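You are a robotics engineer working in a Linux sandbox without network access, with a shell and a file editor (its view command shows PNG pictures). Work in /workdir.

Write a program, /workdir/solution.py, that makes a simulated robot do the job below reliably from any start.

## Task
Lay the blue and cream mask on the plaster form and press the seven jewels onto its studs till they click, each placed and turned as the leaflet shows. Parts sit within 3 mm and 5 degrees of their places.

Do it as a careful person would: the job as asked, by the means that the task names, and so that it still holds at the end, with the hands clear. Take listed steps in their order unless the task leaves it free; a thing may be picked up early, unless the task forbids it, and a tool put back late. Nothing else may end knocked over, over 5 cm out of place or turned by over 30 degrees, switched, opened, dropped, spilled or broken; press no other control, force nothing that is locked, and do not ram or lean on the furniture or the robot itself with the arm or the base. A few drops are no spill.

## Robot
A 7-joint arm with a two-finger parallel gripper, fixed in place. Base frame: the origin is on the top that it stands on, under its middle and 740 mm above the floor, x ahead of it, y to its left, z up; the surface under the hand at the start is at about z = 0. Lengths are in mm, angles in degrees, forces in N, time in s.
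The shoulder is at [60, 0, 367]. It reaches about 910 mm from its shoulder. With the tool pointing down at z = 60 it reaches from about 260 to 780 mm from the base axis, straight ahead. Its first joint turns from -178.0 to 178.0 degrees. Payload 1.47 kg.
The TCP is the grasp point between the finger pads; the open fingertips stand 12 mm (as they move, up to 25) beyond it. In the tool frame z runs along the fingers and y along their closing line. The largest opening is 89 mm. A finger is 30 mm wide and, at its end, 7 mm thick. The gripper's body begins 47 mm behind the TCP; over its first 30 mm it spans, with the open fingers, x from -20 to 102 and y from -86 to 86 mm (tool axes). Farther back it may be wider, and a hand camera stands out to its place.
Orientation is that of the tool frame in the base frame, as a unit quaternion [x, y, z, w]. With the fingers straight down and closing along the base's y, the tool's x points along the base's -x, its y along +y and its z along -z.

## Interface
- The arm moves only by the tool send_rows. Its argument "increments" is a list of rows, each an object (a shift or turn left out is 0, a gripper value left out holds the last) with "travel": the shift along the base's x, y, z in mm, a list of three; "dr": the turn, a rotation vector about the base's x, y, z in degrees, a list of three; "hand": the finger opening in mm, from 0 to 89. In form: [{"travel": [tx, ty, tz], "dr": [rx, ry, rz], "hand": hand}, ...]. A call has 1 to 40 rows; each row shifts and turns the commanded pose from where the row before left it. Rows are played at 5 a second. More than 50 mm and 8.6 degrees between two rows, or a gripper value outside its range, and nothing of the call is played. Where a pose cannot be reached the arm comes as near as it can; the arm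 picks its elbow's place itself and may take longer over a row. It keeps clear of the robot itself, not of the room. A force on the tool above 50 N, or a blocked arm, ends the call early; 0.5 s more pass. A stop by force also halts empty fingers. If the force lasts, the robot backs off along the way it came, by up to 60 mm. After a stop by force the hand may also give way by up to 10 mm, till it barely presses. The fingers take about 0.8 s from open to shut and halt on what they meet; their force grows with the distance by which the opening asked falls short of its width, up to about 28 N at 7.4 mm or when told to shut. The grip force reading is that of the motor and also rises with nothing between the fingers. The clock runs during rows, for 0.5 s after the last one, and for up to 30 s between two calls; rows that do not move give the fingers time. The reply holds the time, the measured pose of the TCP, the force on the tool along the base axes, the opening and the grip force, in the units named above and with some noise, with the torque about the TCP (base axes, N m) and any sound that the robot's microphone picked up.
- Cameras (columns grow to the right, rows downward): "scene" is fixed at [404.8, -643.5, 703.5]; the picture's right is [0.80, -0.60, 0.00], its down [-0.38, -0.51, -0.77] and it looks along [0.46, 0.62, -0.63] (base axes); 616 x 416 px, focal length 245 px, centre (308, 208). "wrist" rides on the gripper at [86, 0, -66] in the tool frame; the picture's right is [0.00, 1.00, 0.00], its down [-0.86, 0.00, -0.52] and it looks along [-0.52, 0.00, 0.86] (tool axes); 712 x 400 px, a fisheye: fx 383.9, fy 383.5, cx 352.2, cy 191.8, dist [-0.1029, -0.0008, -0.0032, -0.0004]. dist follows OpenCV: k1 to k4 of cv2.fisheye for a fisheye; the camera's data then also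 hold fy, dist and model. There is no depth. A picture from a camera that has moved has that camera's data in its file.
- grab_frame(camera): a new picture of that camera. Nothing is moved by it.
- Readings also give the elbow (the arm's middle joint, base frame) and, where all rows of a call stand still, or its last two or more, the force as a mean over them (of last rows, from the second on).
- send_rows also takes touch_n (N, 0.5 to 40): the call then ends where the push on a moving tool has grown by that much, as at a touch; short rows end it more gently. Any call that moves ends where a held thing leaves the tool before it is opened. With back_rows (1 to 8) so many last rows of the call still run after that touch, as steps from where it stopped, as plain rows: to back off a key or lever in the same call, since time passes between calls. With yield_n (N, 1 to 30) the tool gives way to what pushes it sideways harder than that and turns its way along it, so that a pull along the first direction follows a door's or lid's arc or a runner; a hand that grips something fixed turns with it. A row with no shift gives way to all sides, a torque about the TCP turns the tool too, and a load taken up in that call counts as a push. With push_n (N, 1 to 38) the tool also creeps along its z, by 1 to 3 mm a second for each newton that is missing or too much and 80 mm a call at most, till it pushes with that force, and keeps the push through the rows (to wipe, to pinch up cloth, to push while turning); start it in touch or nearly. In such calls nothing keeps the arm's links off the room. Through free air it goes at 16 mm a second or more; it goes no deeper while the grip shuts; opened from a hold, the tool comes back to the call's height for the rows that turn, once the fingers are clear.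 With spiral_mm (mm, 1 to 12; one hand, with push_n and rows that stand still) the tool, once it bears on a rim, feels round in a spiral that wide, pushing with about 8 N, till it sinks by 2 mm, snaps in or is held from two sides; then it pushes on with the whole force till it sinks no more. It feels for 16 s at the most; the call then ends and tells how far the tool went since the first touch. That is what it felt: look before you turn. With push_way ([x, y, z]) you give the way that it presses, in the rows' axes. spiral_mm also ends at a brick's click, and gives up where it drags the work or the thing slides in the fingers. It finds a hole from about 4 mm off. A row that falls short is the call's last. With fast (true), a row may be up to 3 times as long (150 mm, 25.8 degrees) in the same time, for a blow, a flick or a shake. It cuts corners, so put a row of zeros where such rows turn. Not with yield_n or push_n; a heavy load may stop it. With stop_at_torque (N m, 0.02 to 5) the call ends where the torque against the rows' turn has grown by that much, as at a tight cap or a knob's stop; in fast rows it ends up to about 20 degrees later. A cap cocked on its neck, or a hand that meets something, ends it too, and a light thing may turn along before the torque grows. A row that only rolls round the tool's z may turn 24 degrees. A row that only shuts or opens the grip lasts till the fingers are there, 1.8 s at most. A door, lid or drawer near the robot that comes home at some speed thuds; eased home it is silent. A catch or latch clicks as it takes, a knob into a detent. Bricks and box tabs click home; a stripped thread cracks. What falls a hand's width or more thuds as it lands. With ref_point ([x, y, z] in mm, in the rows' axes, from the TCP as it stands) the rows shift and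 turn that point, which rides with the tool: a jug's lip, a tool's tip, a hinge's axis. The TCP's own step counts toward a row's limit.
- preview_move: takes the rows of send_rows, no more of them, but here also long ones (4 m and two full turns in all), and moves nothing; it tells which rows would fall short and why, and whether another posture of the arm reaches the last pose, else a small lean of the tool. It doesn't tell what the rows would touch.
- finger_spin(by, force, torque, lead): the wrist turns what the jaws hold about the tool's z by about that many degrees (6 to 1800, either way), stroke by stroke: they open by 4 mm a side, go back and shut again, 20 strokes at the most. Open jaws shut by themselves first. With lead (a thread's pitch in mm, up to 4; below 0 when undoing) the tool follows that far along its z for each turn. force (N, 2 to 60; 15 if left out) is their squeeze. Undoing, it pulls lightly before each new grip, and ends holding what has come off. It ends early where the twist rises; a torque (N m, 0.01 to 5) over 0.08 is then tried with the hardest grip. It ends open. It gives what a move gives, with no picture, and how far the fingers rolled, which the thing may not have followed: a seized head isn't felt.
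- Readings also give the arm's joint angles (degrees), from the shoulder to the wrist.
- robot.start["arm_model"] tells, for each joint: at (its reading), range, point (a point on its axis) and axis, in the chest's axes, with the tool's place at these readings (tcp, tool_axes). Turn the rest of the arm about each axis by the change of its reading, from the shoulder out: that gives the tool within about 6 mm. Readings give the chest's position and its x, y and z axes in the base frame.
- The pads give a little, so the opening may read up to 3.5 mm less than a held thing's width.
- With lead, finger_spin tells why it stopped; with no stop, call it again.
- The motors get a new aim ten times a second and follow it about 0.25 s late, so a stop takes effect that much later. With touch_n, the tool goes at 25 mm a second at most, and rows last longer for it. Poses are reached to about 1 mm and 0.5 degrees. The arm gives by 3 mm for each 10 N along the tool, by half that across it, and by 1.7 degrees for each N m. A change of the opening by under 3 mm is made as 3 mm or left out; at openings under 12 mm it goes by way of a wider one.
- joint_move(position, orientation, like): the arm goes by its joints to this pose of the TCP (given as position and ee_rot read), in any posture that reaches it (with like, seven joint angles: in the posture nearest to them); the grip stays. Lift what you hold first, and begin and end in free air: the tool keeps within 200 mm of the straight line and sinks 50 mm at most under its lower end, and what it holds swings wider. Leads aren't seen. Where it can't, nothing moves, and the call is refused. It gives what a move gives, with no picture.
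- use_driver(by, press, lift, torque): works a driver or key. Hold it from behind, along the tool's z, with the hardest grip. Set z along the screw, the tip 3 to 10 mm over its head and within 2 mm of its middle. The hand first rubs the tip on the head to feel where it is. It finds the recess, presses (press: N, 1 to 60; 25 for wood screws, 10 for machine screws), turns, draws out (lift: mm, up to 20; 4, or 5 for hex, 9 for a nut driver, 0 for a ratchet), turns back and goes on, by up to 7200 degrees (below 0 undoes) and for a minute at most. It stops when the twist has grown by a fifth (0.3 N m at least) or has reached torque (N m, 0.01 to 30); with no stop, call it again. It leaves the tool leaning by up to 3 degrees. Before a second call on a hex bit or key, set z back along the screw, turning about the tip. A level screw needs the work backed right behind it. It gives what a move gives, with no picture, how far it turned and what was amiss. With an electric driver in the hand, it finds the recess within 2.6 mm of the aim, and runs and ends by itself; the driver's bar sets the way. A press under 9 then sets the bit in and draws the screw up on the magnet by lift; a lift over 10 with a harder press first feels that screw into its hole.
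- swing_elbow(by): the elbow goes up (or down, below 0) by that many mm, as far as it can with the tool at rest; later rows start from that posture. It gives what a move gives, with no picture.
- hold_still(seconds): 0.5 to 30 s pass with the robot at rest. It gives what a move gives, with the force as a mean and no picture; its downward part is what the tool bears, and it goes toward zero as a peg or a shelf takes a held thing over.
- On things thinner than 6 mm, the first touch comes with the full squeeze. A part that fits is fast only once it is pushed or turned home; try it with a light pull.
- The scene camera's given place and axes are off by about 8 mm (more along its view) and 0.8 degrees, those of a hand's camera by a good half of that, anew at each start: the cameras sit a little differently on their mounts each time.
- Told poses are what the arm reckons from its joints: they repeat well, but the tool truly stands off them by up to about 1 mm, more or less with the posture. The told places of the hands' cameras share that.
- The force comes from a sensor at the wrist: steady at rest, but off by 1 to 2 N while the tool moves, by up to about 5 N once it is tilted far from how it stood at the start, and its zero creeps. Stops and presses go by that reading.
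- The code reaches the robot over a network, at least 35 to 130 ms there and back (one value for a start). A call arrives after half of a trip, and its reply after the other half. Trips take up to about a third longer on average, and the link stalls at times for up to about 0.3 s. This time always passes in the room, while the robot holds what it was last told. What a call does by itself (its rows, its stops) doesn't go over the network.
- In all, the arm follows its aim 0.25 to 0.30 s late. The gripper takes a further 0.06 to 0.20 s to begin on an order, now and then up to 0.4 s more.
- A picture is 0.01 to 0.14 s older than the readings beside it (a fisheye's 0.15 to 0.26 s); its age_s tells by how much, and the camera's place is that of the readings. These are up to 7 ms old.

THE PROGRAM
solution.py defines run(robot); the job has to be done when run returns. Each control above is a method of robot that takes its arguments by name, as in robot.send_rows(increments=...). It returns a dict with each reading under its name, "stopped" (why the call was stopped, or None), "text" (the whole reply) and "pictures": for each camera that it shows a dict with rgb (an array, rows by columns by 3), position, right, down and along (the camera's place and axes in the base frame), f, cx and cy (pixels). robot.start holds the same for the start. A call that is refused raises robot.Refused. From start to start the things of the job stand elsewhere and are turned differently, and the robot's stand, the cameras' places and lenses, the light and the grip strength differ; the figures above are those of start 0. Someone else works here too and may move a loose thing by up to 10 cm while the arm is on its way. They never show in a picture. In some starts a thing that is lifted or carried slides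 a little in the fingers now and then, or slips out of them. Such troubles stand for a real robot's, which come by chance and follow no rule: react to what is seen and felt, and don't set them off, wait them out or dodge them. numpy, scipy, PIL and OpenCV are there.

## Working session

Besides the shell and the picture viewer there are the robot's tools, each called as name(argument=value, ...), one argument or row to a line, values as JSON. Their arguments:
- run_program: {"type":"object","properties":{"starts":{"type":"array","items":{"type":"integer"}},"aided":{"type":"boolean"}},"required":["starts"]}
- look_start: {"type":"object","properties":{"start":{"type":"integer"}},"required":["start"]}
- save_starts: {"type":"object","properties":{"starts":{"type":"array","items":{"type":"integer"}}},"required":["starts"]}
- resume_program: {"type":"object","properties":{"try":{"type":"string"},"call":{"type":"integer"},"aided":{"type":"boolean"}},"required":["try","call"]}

Start 0 reads:
time: 0.0
position: [134.1, 394.9, 294.7]
ee_rot: [-0.001, 1.0, 0.0, 0.0]
contact_force: [0.0, 0.0, 0.0]
ft_torque: [0.0, 0.0, 0.0]
gripper_width: 88.8
gripper_force: 0.0
joint angles: [72.7, -10.8, 6.4, 134.0, 1.5, 56.8, -101.9]
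elbow: [53.0, -2.0, 664.9]
chest position: [-0.0, 0.1, 367.0]
chest axes: [[1.0, 0.0004, 0.0], [-0.0004, 1.0, 0.0], [0.0, 0.0, 1.0]]
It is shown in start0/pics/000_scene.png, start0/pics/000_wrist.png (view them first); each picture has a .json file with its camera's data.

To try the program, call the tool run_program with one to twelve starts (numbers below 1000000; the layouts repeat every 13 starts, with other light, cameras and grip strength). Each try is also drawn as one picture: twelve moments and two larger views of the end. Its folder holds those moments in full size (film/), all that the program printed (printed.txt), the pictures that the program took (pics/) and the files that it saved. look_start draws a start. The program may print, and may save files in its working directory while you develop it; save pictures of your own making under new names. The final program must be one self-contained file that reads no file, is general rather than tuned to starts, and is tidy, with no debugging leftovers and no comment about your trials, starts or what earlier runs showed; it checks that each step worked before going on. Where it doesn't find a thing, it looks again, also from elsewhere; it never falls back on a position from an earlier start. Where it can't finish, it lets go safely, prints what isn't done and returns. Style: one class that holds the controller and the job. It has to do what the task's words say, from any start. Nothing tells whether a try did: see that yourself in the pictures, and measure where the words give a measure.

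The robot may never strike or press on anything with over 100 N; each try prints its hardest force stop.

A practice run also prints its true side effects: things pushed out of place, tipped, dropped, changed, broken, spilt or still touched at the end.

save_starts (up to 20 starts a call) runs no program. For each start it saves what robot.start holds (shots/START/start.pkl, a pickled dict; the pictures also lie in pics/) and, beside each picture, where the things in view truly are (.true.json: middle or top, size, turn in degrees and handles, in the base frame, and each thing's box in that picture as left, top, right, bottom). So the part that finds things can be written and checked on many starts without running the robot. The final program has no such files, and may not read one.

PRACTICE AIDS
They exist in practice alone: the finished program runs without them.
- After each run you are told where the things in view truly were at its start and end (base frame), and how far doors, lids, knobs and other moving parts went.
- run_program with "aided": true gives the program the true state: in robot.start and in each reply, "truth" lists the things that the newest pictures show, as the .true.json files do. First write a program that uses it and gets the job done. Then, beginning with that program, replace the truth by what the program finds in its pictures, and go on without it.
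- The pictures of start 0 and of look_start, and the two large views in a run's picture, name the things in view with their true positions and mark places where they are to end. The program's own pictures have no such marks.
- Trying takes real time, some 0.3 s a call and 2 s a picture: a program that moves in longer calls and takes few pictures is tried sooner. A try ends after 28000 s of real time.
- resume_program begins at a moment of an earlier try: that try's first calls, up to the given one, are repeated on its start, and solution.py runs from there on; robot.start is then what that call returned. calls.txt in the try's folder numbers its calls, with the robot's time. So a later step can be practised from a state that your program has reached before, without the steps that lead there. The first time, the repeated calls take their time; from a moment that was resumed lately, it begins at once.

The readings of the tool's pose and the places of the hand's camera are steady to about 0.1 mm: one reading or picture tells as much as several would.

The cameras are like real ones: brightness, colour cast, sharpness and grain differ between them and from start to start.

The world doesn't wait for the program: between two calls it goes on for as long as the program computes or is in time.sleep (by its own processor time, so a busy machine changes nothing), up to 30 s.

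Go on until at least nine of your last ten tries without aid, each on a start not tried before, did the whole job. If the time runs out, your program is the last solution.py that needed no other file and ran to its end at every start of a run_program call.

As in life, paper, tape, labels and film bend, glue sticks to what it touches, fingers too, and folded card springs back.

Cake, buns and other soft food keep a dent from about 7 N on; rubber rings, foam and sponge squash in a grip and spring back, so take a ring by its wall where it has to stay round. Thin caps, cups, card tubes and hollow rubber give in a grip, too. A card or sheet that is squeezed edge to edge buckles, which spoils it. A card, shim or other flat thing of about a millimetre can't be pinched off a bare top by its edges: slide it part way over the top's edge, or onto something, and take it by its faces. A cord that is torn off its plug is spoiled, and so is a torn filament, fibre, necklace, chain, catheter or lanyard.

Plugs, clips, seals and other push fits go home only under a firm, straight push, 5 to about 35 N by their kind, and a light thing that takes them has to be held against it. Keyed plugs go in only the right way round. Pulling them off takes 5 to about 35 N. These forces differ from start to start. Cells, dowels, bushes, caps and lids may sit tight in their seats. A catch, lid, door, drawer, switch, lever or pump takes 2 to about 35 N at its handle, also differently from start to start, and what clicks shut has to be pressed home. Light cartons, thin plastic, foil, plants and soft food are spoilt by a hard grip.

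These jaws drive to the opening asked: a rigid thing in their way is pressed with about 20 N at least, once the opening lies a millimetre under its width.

```bash
cd /workdir; ls -laR . | head -50; cat start0/pics/*.json; nproc; free -g; python3 -c "import cv2, scipy, numpy; print(cv2.__version__, scipy.__version__, numpy.__version__)"
```

```text
.:
total 16
drwxr-xr-x  4 agent agent 4096 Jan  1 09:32 .
drwxr-xr-x 22 root  root  4096 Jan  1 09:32 ..
drwxr-xr-x  2 agent agent 4096 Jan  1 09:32 pics
drwxr-xr-x  3 agent agent 4096 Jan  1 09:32 start0

./pics:
total 8
drwxr-xr-x 2 agent agent 4096 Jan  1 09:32 .
drwxr-xr-x 4 agent agent 4096 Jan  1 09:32 ..

./start0:
total 12
drwxr-xr-x 3 agent agent 4096 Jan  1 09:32 .
drwxr-xr-x 4 agent agent 4096 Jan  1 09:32 ..
drwxr-xr-x 2 agent agent 4096 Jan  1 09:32 pics

./start0/pics:
total 724
drwxr-xr-x 2 agent agent   4096 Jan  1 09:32 .
drwxr-xr-x 3 agent agent   4096 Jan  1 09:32 ..
-rw-r--r-- 1 agent agent    196 Jan  1  1970 000_scene.json
-rw-r--r-- 1 agent agent 371986 Jan  1  1970 000_scene.png
-rw-r--r-- 1 agent agent    271 Jan  1  1970 000_wrist.json
-rw-r--r-- 1 agent agent 350081 Jan  1  1970 000_wrist.png
{"position": [404.8, -643.5, 703.5], "right": [0.8023, -0.5969, 0.0], "down": [-0.3773, -0.5071, -0.7749], "along": [0.4626, 0.6217, -0.6321], "f": 245.2, "cx": 308.0, "cy": 208.0, "age_s": 0.027}{"position": [46.7, 394.5, 359.9], "right": [-0.0009, 1.0, -0.0017], "down": [0.8558, 0.0017, 0.5173], "along": [0.5173, -0.001, -0.8558], "f": 383.9, "cx": 352.2, "cy": 191.8, "fy": 383.5, "dist": [-0.1029, -0.0008, -0.0032, -0.0004], "model": "fisheye", "age_s": 0.222}2
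               total        used        free      shared  buff/cache   available
Mem:               3           0           3           0           0           3
Swap:              0           0           0
4.12.0 1.16.1 2.3.5
```

View /workdir/start0/pics/000_scene.png

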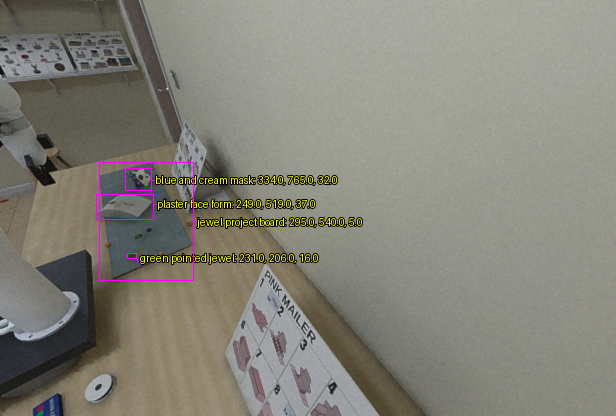

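View /workdir/start0/pics/000_wrist.png

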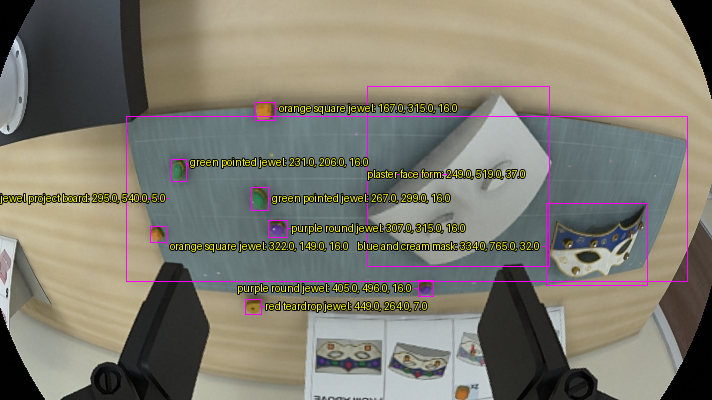

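save_starts(
  starts=[0,1,2,3,4,5,6,7,8,9,10,11,12],
)

```text
shots/0: start.pkl, pics/000_scene.true.json, pics/000_wrist.true.json
shots/1: start.pkl, pics/000_scene.true.json, pics/000_wrist.true.json
shots/2: start.pkl, pics/000_scene.true.json, pics/000_wrist.true.json
shots/3: start.pkl, pics/000_scene.true.json, pics/000_wrist.true.json
shots/4: start.pkl, pics/000_scene.true.json, pics/000_wrist.true.json
shots/5: start.pkl, pics/000_scene.true.json, pics/000_wrist.true.json
shots/6: start.pkl, pics/000_scene.true.json, pics/000_wrist.true.json
shots/7: start.pkl, pics/000_scene.true.json, pics/000_wrist.true.json
shots/8: start.pkl, pics/000_scene.true.json, pics/000_wrist.true.json
shots/9: start.pkl, pics/000_scene.true.json, pics/000_wrist.true.json
shots/10: start.pkl, pics/000_scene.true.json, pics/000_wrist.true.json
shots/11: start.pkl, pics/000_scene.true.json, pics/000_wrist.true.json
shots/12: start.pkl, pics/000_scene.true.json, pics/000_wrist.true.json
```

```bash
cd /workdir; ls -R shots/0; cat shots/0/pics/000_wrist.true.json; echo; cat shots/0/pics/000_scene.true.json; python3 -c "
import pickle
d=pickle.load(open('shots/0/start.pkl','rb'))
for k,v in d.items():
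    if k=='pictures':
        for c,p in v.items():
            print(c,{a:(b.shape if hasattr(b,'shape') and b.ndim>1 else b) for a,b in p.items()})
    else: print(k,':',v)
"
```

```text
shots/0:
pics
start.pkl

shots/0/pics:
000_scene.json
000_scene.png
000_scene.true.json
000_wrist.json
000_wrist.png
000_wrist.true.json
{"time_s": 0.0, "things": [{"name": "plaster face form", "centre": [249.0, 519.0, 37.0], "size": [190.0, 106.0, 55.0], "yaw": -42.0, "tilt": 0, "foot_top_z": [9.0, 64.0], "box": [367, 86, 549, 266]}, {"name": "blue and cream mask", "centre": [334.0, 765.0, 32.0], "size": [190.0, 94.0, 47.0], "yaw": 98.0, "tilt": 0, "foot_top_z": [9.0, 56.0], "box": [546, 203, 647, 285]}, {"name": "red teardrop jewel", "centre": [449.0, 264.0, 7.0], "size": [21.0, 30.0, 14.0], "yaw": -135.0, "tilt": 180, "foot_top_z": [0.0, 14.0], "box": [245, 299, 261, 314]}, {"name": "green pointed jewel", "centre": [267.0, 299.0, 16.0], "size": [28.0, 17.0, 14.0], "yaw": -166.0, "tilt": 0, "foot_top_z": [9.0, 23.0], "box": [251, 187, 268, 210]}, {"name": "green pointed jewel", "centre": [231.0, 206.0, 16.0], "size": [28.0, 17.0, 14.0], "yaw": -24.0, "tilt": 0, "foot_top_z": [9.0, 23.0], "box": [171, 159, 186, 181]}, {"name": "purple round jewel", "centre": [307.0, 315.0, 16.0], "size": [19.0, 19.0, 14.0], "yaw": 1.0, "tilt": 0, "foot_top_z": [9.0, 23.0], "box": [268, 220, 287, 237]}, {"name": "purple round jewel", "centre": [405.0, 496.0, 16.0], "size": [19.0, 19.0, 14.0], "yaw": -14.0, "tilt": 0, "foot_top_z": [9.0, 23.0], "box": [418, 280, 433, 296]}, {"name": "orange square jewel", "centre": [167.0, 315.0, 16.0], "size": [16.0, 16.0, 14.0], "yaw": -175.0, "tilt": 0, "foot_top_z": [9.0, 23.0], "box": [255, 102, 275, 120]}, {"name": "orange square jewel", "centre": [322.0, 149.0,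 16.0], "size": [16.0, 16.0, 14.0], "yaw": 106.0, "tilt": 0, "foot_top_z": [9.0, 23.0], "box": [150, 226, 166, 242]}, {"name": "jewel project board", "centre": [295.0, 540.0, 5.0], "size": [800.0, 260.0, 9.0], "yaw": -90.0, "tilt": 0, "foot_top_z": [0.0, 9.0], "box": [126, 116, 687, 281]}]}
{"time_s": 0.0, "things": [{"name": "plaster face form", "centre": [249.0, 519.0, 37.0], "size": [190.0, 106.0, 55.0], "yaw": -42.0, "tilt": 0, "foot_top_z": [9.0, 64.0], "box": [96, 194, 153, 219]}, {"name": "blue and cream mask", "centre": [334.0, 765.0, 32.0], "size": [190.0, 94.0, 47.0], "yaw": 98.0, "tilt": 0, "foot_top_z": [9.0, 56.0], "box": [125, 168, 151, 190]}, {"name": "red teardrop jewel", "centre": [449.0, 264.0, 7.0], "size": [21.0, 30.0, 14.0], "yaw": -135.0, "tilt": 180, "foot_top_z": [0.0, 14.0]}, {"name": "green pointed jewel", "centre": [267.0, 299.0, 16.0], "size": [28.0, 17.0, 14.0], "yaw": -166.0, "tilt": 0, "foot_top_z": [9.0, 23.0]}, {"name": "green pointed jewel", "centre": [231.0, 206.0, 16.0], "size": [28.0, 17.0, 14.0], "yaw": -24.0, "tilt": 0, "foot_top_z": [9.0, 23.0], "box": [127, 253, 136, 258]}, {"name": "purple round jewel", "centre": [307.0, 315.0, 16.0], "size": [19.0, 19.0, 14.0], "yaw": 1.0, "tilt": 0, "foot_top_z": [9.0, 23.0]}, {"name": "purple round jewel", "centre": [405.0, 496.0, 16.0], "size": [19.0, 19.0, 14.0], "yaw": -14.0, "tilt": 0, "foot_top_z": [9.0, 23.0]}, {"name": "orange square jewel", "centre": [167.0, 315.0, 16.0], "size": [16.0, 16.0, 14.0], "yaw": -175.0, "tilt": 0, "foot_top_z": [9.0, 23.0]}, {"name": "orange square jewel", "centre": [322.0, 149.0, 16.0], "size": [16.0, 16.0, 14.0], "yaw": 106.0, "tilt": 0, "foot_top_z": [9.0, 23.0]}, {"name": "jewel project board", "centre": [295.0, 540.0, 5.0], "size": [800.0, 260.0, 9.0],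 "yaw": -90.0, "tilt": 0, "foot_top_z": [0.0, 9.0], "box": [99, 162, 193, 280]}]}stopped : None
text : time: 0.0
position: [134.1, 394.9, 294.7]
ee_rot: [-0.001, 1.0, 0.0, 0.0]
contact_force: [0.0, 0.0, 0.0]
ft_torque: [0.0, 0.0, 0.0]
gripper_width: 88.8
gripper_force: 0.0
joint angles: [72.7, -10.8, 6.4, 134.0, 1.5, 56.8, -101.9]
elbow: [53.0, -2.0, 664.9]
chest position: [-0.0, 0.1, 367.0]
chest axes: [[1.0, 0.0004, 0.0], [-0.0004, 1.0, 0.0], [0.0, 0.0, 1.0]]
time : 0.0
position : [134.1, 394.9, 294.7]
ee_rot : [-0.001, 1.0, 0.0, 0.0]
contact_force : [0.0, 0.0, 0.0]
ft_torque : [0.0, 0.0, 0.0]
gripper_width : 88.8
gripper_force : 0.0
joint angles : [72.7, -10.8, 6.4, 134.0, 1.5, 56.8, -101.9]
elbow : [53.0, -2.0, 664.9]
chest position : [-0.0, 0.1, 367.0]
chest axes : [[1.0, 0.0004, 0.0], [-0.0004, 1.0, 0.0], [0.0, 0.0, 1.0]]
scene {'position': array([ 404.8, -643.5,  703.5]), 'right': array([ 0.8023, -0.5969,  0.    ]), 'down': array([-0.3773, -0.5071, -0.7749]), 'along': array([ 0.4626,  0.6217, -0.6321]), 'f': 245.2, 'cx': 308.0, 'cy': 208.0, 'age_s': 0.027, 'rgb': (416, 616, 3)}
wrist {'position': array([ 46.7, 394.5, 359.9]), 'right': array([-9.0e-04,  1.0e+00, -1.7e-03]), 'down': array([0.8558, 0.0017, 0.5173]), 'along': array([ 0.5173, -0.001 , -0.8558]), 'f': 383.9, 'cx': 352.2, 'cy': 191.8, 'fy': 383.5, 'dist': array([-0.1029, -0.0008, -0.0032, -0.0004]), 'model': 'fisheye', 'age_s': 0.222, 'rgb': (400, 712, 3)}
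arm_model : {'at': [72.65, -10.84, 6.43, 134.03, 1.45, 56.76, -101.85], 'range': [[-175.0, 175.0], [-116.0, 118.0], [-175.0, 175.0], [-3.0, 181.0], [-175.0, 175.0], [-95.0, 178.0], [-175.0, 175.0]], 'point': [[60.0, 0.0, 0.0], [60.0, 0.0, 0.0], [43.6, -52.6, 287.8], [53.2, -1.9, 297.6], [118.7, 320.4, 174.6], [118.7, 320.4, 174.6], [134.2, 394.8, 77.6]], 'axis': [[0.0, 0.0, 1.0], [-0.9545, 0.2982, 0.0], [-0.0561, -0.1795, 0.9822], [-0.9813, 0.1912, -0.0211], [0.1713, 0.8186, -0.5482], [-0.9788, 0.2049, 0.0001], [-0.0001, -0.0001, -1.0]], 'slides': [False, False, False, False, False, False, False], 'tcp': [134.2, 394.8, -72.2], 'tool_axes': [[-1.0, -0.0005, 0.0001], [-0.0005, 1.0, -0.0001], [-0.0001, -0.0001, -1.0]]}
```

```bash
cd /workdir; python3 -c "
import pickle, json, cv2, numpy as np
ims=[];sc=[]
for s in range(13):
    d=pickle.load(open(f'shots/{s}/start.pkl','rb'))
    print('---',s,d['position'],d['ee_rot'],d['joint angles'], d['chest position'], 'scene',d['pictures']['scene']['position'], d['pictures']['wrist']['f'],d['pictures']['wrist']['dist'])
    seen=set()
    for c in ('wrist','scene'):
      for t in json.load(open(f'shots/{s}/pics/000_{c}.true.json'))['things']:
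        k=(t['name'],tuple(t['centre']))
        if k in seen: continue
        seen.add(k)
        print('   ',t['name'],t['centre'],t['size'],t['yaw'],t['tilt'],t['foot_top_z'], {k:v for k,v in t.items() if k not in ('name','centre','size','yaw','tilt','foot_top_z','box')})
    ims.append(d['pictures']['wrist']['rgb'][...,::-1]); sc.append(d['pictures']['scene']['rgb'][...,::-1])
def grid(l,n):
    while len(l)%n: l=l+[np.zeros_like(l[0])]
    return np.vstack([np.hstack(l[i:i+n]) for i in range(0,len(l),n)])
cv2.imwrite('pics/w1.png',grid(ims[:6],2));cv2.imwrite('pics/w2.png',grid(ims[6:],2))
cv2.imwrite('pics/s1.png',grid(sc[:6],3));cv2.imwrite('pics/s2.png',grid(sc[6:],3))
"
```

```text
--- 0 [134.1, 394.9, 294.7] [-0.001, 1.0, 0.0, 0.0] [72.7, -10.8, 6.4, 134.0, 1.5, 56.8, -101.9] [-0.0, 0.1, 367.0] scene [ 404.8 -643.5  703.5] 383.9 [-0.1029 -0.0008 -0.0032 -0.0004]
    plaster face form [249.0, 519.0, 37.0] [190.0, 106.0, 55.0] -42.0 0 [9.0, 64.0] {}
    blue and cream mask [334.0, 765.0, 32.0] [190.0, 94.0, 47.0] 98.0 0 [9.0, 56.0] {}
    red teardrop jewel [449.0, 264.0, 7.0] [21.0, 30.0, 14.0] -135.0 180 [0.0, 14.0] {}
    green pointed jewel [267.0, 299.0, 16.0] [28.0, 17.0, 14.0] -166.0 0 [9.0, 23.0] {}
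    green pointed jewel [231.0, 206.0, 16.0] [28.0, 17.0, 14.0] -24.0 0 [9.0, 23.0] {}
    purple round jewel [307.0, 315.0, 16.0] [19.0, 19.0, 14.0] 1.0 0 [9.0, 23.0] {}
    purple round jewel [405.0, 496.0, 16.0] [19.0, 19.0, 14.0] -14.0 0 [9.0, 23.0] {}
    orange square jewel [167.0, 315.0, 16.0] [16.0, 16.0, 14.0] -175.0 0 [9.0, 23.0] {}
    orange square jewel [322.0, 149.0, 16.0] [16.0, 16.0, 14.0] 106.0 0 [9.0, 23.0] {}
    jewel project board [295.0, 540.0, 5.0] [800.0, 260.0, 9.0] -90.0 0 [0.0, 9.0] {}
--- 1 [184.5, 407.8, 359.8] [0.001, 1.0, 0.0, 0.0] [66.5, -9.4, 6.1, 121.6, 1.1, 67.8, -107.8] [0.1, -0.1, 367.0] scene [397.7 496.7 700.4] 383.9 [-0.1029 -0.0008 -0.0032 -0.0004]
    plaster face form [425.0, 155.0, 36.0] [190.0, 106.0, 55.0] -79.0 5 [0.0, 73.0] {}
    blue and cream mask [145.0, 315.0, 32.0] [190.0, 94.0, 47.0] -174.0 0 [9.0, 56.0] {}
    red teardrop jewel [710.0, 171.0, 16.0] [21.0, 30.0, 14.0] 150.0 0 [9.0, 23.0] {}
    green pointed jewel [635.0, 229.0, 16.0] [28.0, 17.0, 14.0] -34.0 0 [9.0, 23.0] {}
    green pointed jewel [722.0, 403.0, 16.0] [28.0, 17.0, 14.0] -168.0 0 [9.0, 23.0] {}
    purple round jewel [653.0, 406.0, 16.0] [19.0, 19.0, 14.0] 177.0 0 [9.0, 23.0] {}
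    purple round jewel [426.0, 292.0, 16.0] [19.0, 19.0, 14.0] -39.0 0 [9.0, 23.0] {}
    orange square jewel [712.0, 251.0, 16.0] [16.0, 16.0, 14.0] -78.0 0 [9.0, 23.0] {}
    orange square jewel [517.0, 268.0, 16.0] [16.0, 16.0, 14.0] 127.0 0 [9.0, 23.0] {}
    jewel leaflet [333.0, 569.0, 133.0] [420.0, 193.0, 265.0] -1.0 0 [0.0, 265.0] {}
    jewel project board [380.0, 289.0, 5.0] [800.0, 260.0, 9.0] 2.0 0 [0.0, 9.0] {}
--- 2 [459.4, -58.7, 331.6] [0.0, 1.0, 0.0, 0.0] [-95.9, -52.2, 67.1, 125.7, 47.0, 83.8, 132.8] [-0.1, -0.1, 366.9] scene [399.8 493.3 542. ] 383.9 [-0.1029 -0.0008 -0.0032 -0.0004]
    plaster face form [418.0, 174.0, 37.0] [190.0, 106.0, 55.0] -147.0 0 [9.0, 64.0] {}
    blue and cream mask [120.0, 260.0, 32.0] [190.0, 94.0, 47.0] 8.0 0 [9.0, 56.0] {}
    red teardrop jewel [653.0, 366.0, 16.0] [21.0, 30.0, 14.0] -45.0 0 [9.0, 23.0] {}
    green pointed jewel [773.0, 270.0, 13.0] [28.0, 17.0, 14.0] 18.0 33 [-1.0, 27.0] {}
    green pointed jewel [568.0, 217.0, 16.0] [28.0, 17.0, 14.0] -37.0 0 [9.0, 23.0] {}
    purple round jewel [697.0, 190.0, 16.0] [19.0, 19.0, 14.0] -170.0 0 [9.0, 23.0] {}
    purple round jewel [582.0, 352.0, 16.0] [19.0, 19.0, 14.0] -124.0 0 [9.0, 23.0] {}
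    orange square jewel [731.0, 326.0, 16.0] [16.0, 16.0, 14.0] 174.0 0 [9.0, 23.0] {}
    orange square jewel [633.0, 458.0, 8.0] [16.0, 16.0, 14.0] 99.0 137 [-3.0, 18.0] {}
--- 3 [499.5, -17.0, 329.9] [0.0, 1.0, 0.0, 0.0] [-90.9, 41.5, 105.2, 119.9, -41.0, 77.2, -150.0] [-0.1, 0.1, 366.9] scene [  53.5 -492.8  543.2] 383.9 [-0.1029 -0.0008 -0.0032 -0.0004]
    plaster face form [596.0, -157.0, 37.0] [190.0, 106.0, 55.0] -85.0 0 [9.0, 64.0] {}
    blue and cream mask [820.0, -333.0, 32.0] [190.0, 94.0, 47.0] -23.0 0 [9.0, 56.0] {}
    red teardrop jewel [287.0, -305.0, 16.0] [21.0, 30.0, 14.0] 122.0 0 [9.0, 23.0] {}
    green pointed jewel [497.0, -242.0, 16.0] [28.0, 17.0, 14.0] 6.0 0 [9.0, 23.0] {}
    green pointed jewel [359.0, -243.0, 16.0] [28.0, 17.0, 14.0] 61.0 0 [9.0, 23.0] {}
    purple round jewel [467.0, -172.0, 16.0] [19.0, 19.0, 14.0] -20.0 0 [9.0, 23.0] {}
    purple round jewel [370.0, -381.0, 16.0] [19.0, 19.0, 14.0] -9.0 0 [9.0, 23.0] {}
    orange square jewel [208.0, -303.0, 16.0] [16.0, 16.0, 14.0] -112.0 0 [9.0, 23.0] {}
    orange square jewel [260.0, -381.0, 16.0] [16.0, 16.0, 14.0] -56.0 0 [9.0, 23.0] {}
    jewel project board [576.0, -284.0, 5.0] [800.0, 260.0, 9.0] -177.0 0 [0.0, 9.0] {}
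--- 4 [445.3, 125.8, 278.4] [0.001, 1.0, 0.001, 0.0] [92.8, -27.1, -69.4, 133.5, -29.3, 60.3, -138.6] [-0.1, -0.0, 367.0] scene [399.1 493.8 541.7] 383.9 [-0.1029 -0.0008 -0.0032 -0.0004]
    plaster face form [310.0, 259.0, 37.0] [190.0, 106.0, 55.0] 0.0 0 [9.0, 64.0] {}
    blue and cream mask [81.0, 368.0, 32.0] [190.0, 94.0, 47.0] -176.0 0 [9.0, 56.0] {}
    red teardrop jewel [603.0, 357.0, 16.0] [21.0, 30.0, 14.0] 110.0 0 [9.0, 23.0] {}
    green pointed jewel [447.0, 269.0, 16.0] [28.0, 17.0, 14.0] -94.0 0 [9.0, 23.0] {}
    green pointed jewel [414.0, 177.0, 16.0] [28.0, 17.0, 14.0] 2.0 0 [9.0, 23.0] {}
    purple round jewel [265.0, 134.0, 7.0] [19.0, 19.0, 14.0] -59.0 180 [0.0, 14.0] {}
    purple round jewel [503.0, 400.0, 16.0] [19.0, 19.0, 14.0] -127.0 0 [9.0, 23.0] {}
    orange square jewel [678.0, 303.0, 16.0] [16.0, 16.0, 14.0] -128.0 0 [9.0, 23.0] {}
    orange square jewel [511.0, 204.0, 16.0] [16.0, 16.0, 14.0] 104.0 0 [9.0, 23.0] {}
    jewel project board [310.0, 295.0, 5.0] [800.0, 260.0, 9.0] 0.0 0 [0.0, 9.0] {}
--- 5 [460.0, -53.3, 300.2] [0.0, 1.0, 0.0, 0.0] [-95.0, -51.8, 70.7, 129.2, 49.1, 79.1, 133.1] [0.0, 0.1, 367.0] scene [399.  493.1 542.2] 383.9 [-0.1029 -0.0008 -0.0032 -0.0004]
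    plaster face form [302.0, 231.0, 37.0] [190.0, 106.0, 55.0] -77.0 0 [9.0, 64.0] {}
    blue and cream mask [14.0, 276.0, 32.0] [190.0, 94.0, 47.0] 6.0 0 [9.0, 56.0] {}
    red teardrop jewel [666.0, 295.0, 13.0] [21.0, 30.0, 14.0] 111.0 32 [-2.0, 29.0] {}
    green pointed jewel [187.0, 185.0, 16.0] [28.0, 17.0, 14.0] 144.0 0 [9.0, 23.0] {}
    green pointed jewel [435.0, 159.0, 13.0] [28.0, 17.0, 14.0] 59.0 38 [-2.0, 28.0] {}
    purple round jewel [554.0, 258.0, 16.0] [19.0, 19.0, 14.0] -50.0 0 [9.0, 23.0] {}
    purple round jewel [402.0, 288.0, 16.0] [19.0, 19.0, 14.0] 36.0 0 [9.0, 23.0] {}
    orange square jewel [506.0, 350.0, 16.0] [16.0, 16.0, 14.0] -145.0 0 [9.0, 23.0] {}
    orange square jewel [589.0, 361.0, 16.0] [16.0, 16.0, 14.0] -106.0 0 [9.0, 23.0] {}
--- 6 [273.2, -349.7, 313.7] [-0.001, 1.0, 0.001, 0.0] [-64.0, -10.5, 5.1, 130.4, 1.1, 60.1, 120.4] [0.0, 0.2, 367.1] scene [226.1 641.9 547.8] 383.9 [-0.1029 -0.0008 -0.0032 -0.0004]
    plaster face form [229.0, -336.0, 37.0] [190.0, 106.0, 55.0] -46.0 0 [9.0, 64.0] {}
    blue and cream mask [256.0, -73.0, 32.0] [190.0, 94.0, 47.0] -82.0 0 [9.0, 56.0] {}
    red teardrop jewel [192.0, -626.0, 16.0] [21.0, 30.0, 14.0] 51.0 0 [9.0, 23.0] {}
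    green pointed jewel [336.0, -637.0, 16.0] [28.0, 17.0, 14.0] -77.0 0 [9.0, 23.0] {}
    green pointed jewel [238.0, -692.0, 16.0] [28.0, 17.0, 14.0] -104.0 0 [9.0, 23.0] {}
    purple round jewel [191.0, -711.0, 16.0] [19.0, 19.0, 14.0] 52.0 0 [9.0, 23.0] {}
    purple round jewel [363.0, -391.0, 16.0] [19.0, 19.0, 14.0] 72.0 0 [9.0, 23.0] {}
    orange square jewel [395.0, -630.0, 16.0] [16.0, 16.0, 14.0] -48.0 0 [9.0, 23.0] {}
    orange square jewel [294.0, -608.0, 16.0] [16.0, 16.0, 14.0] -33.0 0 [9.0, 23.0] {}
    jewel project board [285.0, -319.0, 5.0] [800.0, 260.0, 9.0] -88.0 0 [0.0, 9.0] {}
    jewel leaflet [578.0, -424.0, 133.0] [420.0, 193.0, 265.0] -88.0 0 [0.0, 265.0] {}
--- 7 [348.4, 352.3, 276.2] [0.0, 1.0, 0.0, 0.0] [44.9, 0.6, 5.8, 125.0, -0.1, 54.3, -129.2] [-0.0, -0.1, 367.0] scene [  58.2 -646.9  544.3] 383.9 [-0.1029 -0.0008 -0.0032 -0.0004]
    plaster face form [566.0, 194.0, 37.0] [190.0, 106.0, 55.0] -135.0 0 [9.0, 64.0] {}
    blue and cream mask [788.0, 313.0, 32.0] [190.0, 94.0, 47.0] -122.0 0 [9.0, 56.0] {}
    red teardrop jewel [391.0, -142.0, 16.0] [21.0, 30.0, 14.0] -121.0 0 [9.0, 23.0] {}
    green pointed jewel [492.0, 240.0, 16.0] [28.0, 17.0, 14.0] -128.0 0 [9.0, 23.0] {}
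    green pointed jewel [415.0, -105.0, 16.0] [28.0, 17.0, 14.0] -2.0 0 [9.0, 23.0] {}
    purple round jewel [370.0, 10.0, 16.0] [19.0, 19.0, 14.0] -98.0 0 [9.0, 23.0] {}
    purple round jewel [618.0, 57.0, 16.0] [19.0, 19.0, 14.0] 42.0 0 [9.0, 23.0] {}
    orange square jewel [433.0, -39.0, 16.0] [16.0, 16.0, 14.0] 167.0 0 [9.0, 23.0] {}
    orange square jewel [378.0, 166.0, 7.0] [16.0, 16.0, 14.0] -24.0 0 [0.0, 14.0] {}
    jewel project board [592.0, 169.0, 5.0] [800.0, 260.0, 9.0] -135.0 0 [0.0, 9.0] {}
--- 8 [224.1, -347.5, 309.1] [0.0, 1.0, 0.0, 0.0] [-70.6, -15.2, 5.6, 135.7, 1.7, 59.4, 113.9] [0.1, -0.1, 367.1] scene [ 398.3 -642.7  542.8] 383.9 [-0.1029 -0.0008 -0.0032 -0.0004]
    plaster face form [429.0, -44.0, 37.0] [190.0, 106.0, 55.0] 121.0 0 [9.0, 64.0] {}
    blue and cream mask [267.0, 103.0, 32.0] [190.0, 94.0, 47.0] -37.0 0 [9.0, 56.0] {}
    red teardrop jewel [713.0, -304.0, 16.0] [21.0, 30.0, 14.0] -141.0 0 [9.0, 23.0] {}
    green pointed jewel [593.0, -401.0, 8.0] [28.0, 17.0, 14.0] 109.0 90 [-2.0, 19.0] {}
    green pointed jewel [759.0, -125.0, 8.0] [28.0, 17.0, 14.0] -64.0 130 [-7.0, 22.0] {}
    purple round jewel [402.0, -187.0, 11.0] [19.0, 19.0, 14.0] 8.0 38 [-2.0, 25.0] {}
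    purple round jewel [565.0, -141.0, 16.0] [19.0, 19.0, 14.0] 22.0 0 [9.0, 23.0] {}
    orange square jewel [635.0, -231.0, 16.0] [16.0, 16.0, 14.0] -97.0 0 [9.0, 23.0] {}
    orange square jewel [518.0, -329.0, 8.0] [16.0, 16.0, 14.0] 18.0 122 [-3.0, 18.0] {}
--- 9 [397.1, 60.2, 370.7] [0.0, 1.0, 0.0, 0.0] [69.9, -41.6, -45.9, 133.1, -28.9, 80.0, -142.4] [0.0, -0.0, 367.1] scene [224.1 493.5 702.9] 383.9 [-0.1029 -0.0008 -0.0032 -0.0004]
    plaster face form [609.0, 261.0, 37.0] [190.0, 106.0, 55.0] 143.0 0 [9.0, 64.0] {}
    blue and cream mask [765.0, 386.0, 32.0] [190.0, 94.0, 47.0] -128.0 0 [9.0, 56.0] {}
    red teardrop jewel [425.0, 194.0, 16.0] [21.0, 30.0, 14.0] 160.0 0 [9.0, 23.0] {}
    green pointed jewel [441.0, -98.0, 16.0] [28.0, 17.0, 14.0] 63.0 0 [9.0, 23.0] {}
    green pointed jewel [400.0, 129.0, 16.0] [28.0, 17.0, 14.0] -160.0 0 [9.0, 23.0] {}
    purple round jewel [332.0, 58.0, 16.0] [19.0, 19.0, 14.0] -38.0 0 [9.0, 23.0] {}
    purple round jewel [584.0, 41.0, 16.0] [19.0, 19.0, 14.0] 151.0 0 [9.0, 23.0] {}
    orange square jewel [428.0, -55.0, 16.0] [16.0, 16.0, 14.0] -14.0 0 [9.0, 23.0] {}
    orange square jewel [313.0, -70.0, 16.0] [16.0, 16.0, 14.0] -40.0 0 [9.0, 23.0] {}
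    jewel project board [606.0, 197.0, 5.0] [800.0, 260.0, 9.0] -134.0 0 [0.0, 9.0] {}
    jewel leaflet [726.0, -42.0, 133.0] [420.0, 193.0, 265.0] -137.0 0 [0.0, 265.0] {}
--- 10 [458.0, 58.2, 319.0] [0.0, 1.0, 0.0, 0.0] [86.5, -37.7, -66.4, 129.0, -36.1, 72.1, -141.9] [-0.0, 0.0, 367.0] scene [221.8 494.1 701.5] 383.9 [-0.1029 -0.0008 -0.0032 -0.0004]
    plaster face form [260.0, 259.0, 37.0] [190.0, 106.0, 55.0] 0.0 0 [9.0, 64.0] {}
    blue and cream mask [14.0, 276.0, 32.0] [190.0, 94.0, 47.0] 6.0 0 [9.0, 56.0] {}
    red teardrop jewel [657.0, 280.0, 16.0] [21.0, 30.0, 14.0] -75.0 0 [9.0, 23.0] {}
    green pointed jewel [223.0, 139.0, 7.0] [28.0, 17.0, 14.0] -27.0 180 [0.0, 14.0] {}
    green pointed jewel [582.0, 344.0, 16.0] [28.0, 17.0, 14.0] -142.0 0 [9.0, 23.0] {}
    purple round jewel [392.0, 156.0, 11.0] [19.0, 19.0, 14.0] -78.0 37 [-1.0, 23.0] {}
    purple round jewel [420.0, 411.0, 16.0] [19.0, 19.0, 14.0] 167.0 0 [9.0, 23.0] {}
    orange square jewel [514.0, 157.0, 11.0] [16.0, 16.0, 14.0] -122.0 37 [-1.0, 23.0] {}
    orange square jewel [406.0, 195.0, 16.0] [16.0, 16.0, 14.0] -26.0 0 [9.0, 23.0] {}
    jewel project board [260.0, 295.0, 5.0] [800.0, 260.0, 9.0] 0.0 0 [0.0, 9.0] {}
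--- 11 [159.5, 384.2, 307.2] [0.0, 1.0, 0.0, 0.0] [68.4, -12.7, 6.7, 133.6, 1.7, 59.0, -105.9] [0.0, 0.2, 367.0] scene [ 403.5 -640.4  708. ] 383.9 [-0.1029 -0.0008 -0.0032 -0.0004]
    plaster face form [370.0, 264.0, 37.0] [190.0, 106.0, 55.0] 0.0 0 [9.0, 64.0] {}
    blue and cream mask [119.0, 356.0, 32.0] [190.0, 94.0, 47.0] -14.0 0 [9.0, 56.0] {}
    red teardrop jewel [646.0, 410.0, 16.0] [21.0, 30.0, 14.0] 11.0 0 [9.0, 23.0] {}
    green pointed jewel [753.0, 225.0, 16.0] [28.0, 17.0, 14.0] -102.0 0 [9.0, 23.0] {}
    green pointed jewel [404.0, 174.0, 16.0] [28.0, 17.0, 14.0] 137.0 0 [9.0, 23.0] {}
    purple round jewel [346.0, 161.0, 11.0] [19.0, 19.0, 14.0] 26.0 37 [-2.0, 24.0] {}
    purple round jewel [449.0, 412.0, 16.0] [19.0, 19.0, 14.0] 76.0 0 [9.0, 23.0] {}
    orange square jewel [634.0, 171.0, 16.0] [16.0, 16.0, 14.0] -129.0 0 [9.0, 23.0] {}
    orange square jewel [601.0, 402.0, 16.0] [16.0, 16.0, 14.0] 23.0 0 [9.0, 23.0] {}
    jewel leaflet [401.0, 563.0, 133.0] [420.0, 193.0, 265.0] -4.0 0 [0.0, 265.0] {}
    jewel project board [371.0, 300.0, 5.0] [800.0, 260.0, 9.0] 0.0 0 [0.0, 9.0] {}
--- 12 [462.6, 128.5, 268.8] [0.001, 1.0, 0.0, 0.001] [-73.7, 39.8, 101.0, 129.4, -43.2, 66.7, -129.1] [-0.1, -0.0, 367.1] scene [220.4 493.6 541.7] 383.9 [-0.1029 -0.0008 -0.0032 -0.0004]
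    plaster face form [342.0, 133.0, 35.0] [190.0, 106.0, 55.0] -70.0 4 [0.0, 71.0] {}
    blue and cream mask [93.0, 257.0, 32.0] [190.0, 94.0, 47.0] 7.0 0 [9.0, 56.0] {}
    red teardrop jewel [743.0, 286.0, 14.0] [21.0, 30.0, 14.0] 64.0 41 [-3.0, 31.0] {}
    green pointed jewel [182.0, 175.0, 16.0] [28.0, 17.0, 14.0] 175.0 0 [9.0, 23.0] {}
    green pointed jewel [682.0, 346.0, 16.0] [28.0, 17.0, 14.0] -73.0 0 [9.0, 23.0] {}
    purple round jewel [638.0, 166.0, 16.0] [19.0, 19.0, 14.0] 56.0 0 [9.0, 23.0] {}
    purple round jewel [318.0, 327.0, 16.0] [19.0, 19.0, 14.0] -171.0 0 [9.0, 23.0] {}
    orange square jewel [448.0, 186.0, 16.0] [16.0, 16.0, 14.0] 109.0 0 [9.0, 23.0] {}
    orange square jewel [512.0, 197.0, 16.0] [16.0, 16.0, 14.0] 106.0 0 [9.0, 23.0] {}
    jewel project board [339.0, 280.0, 5.0] [800.0, 260.0, 9.0] 1.0 0 [0.0, 9.0] {}
```

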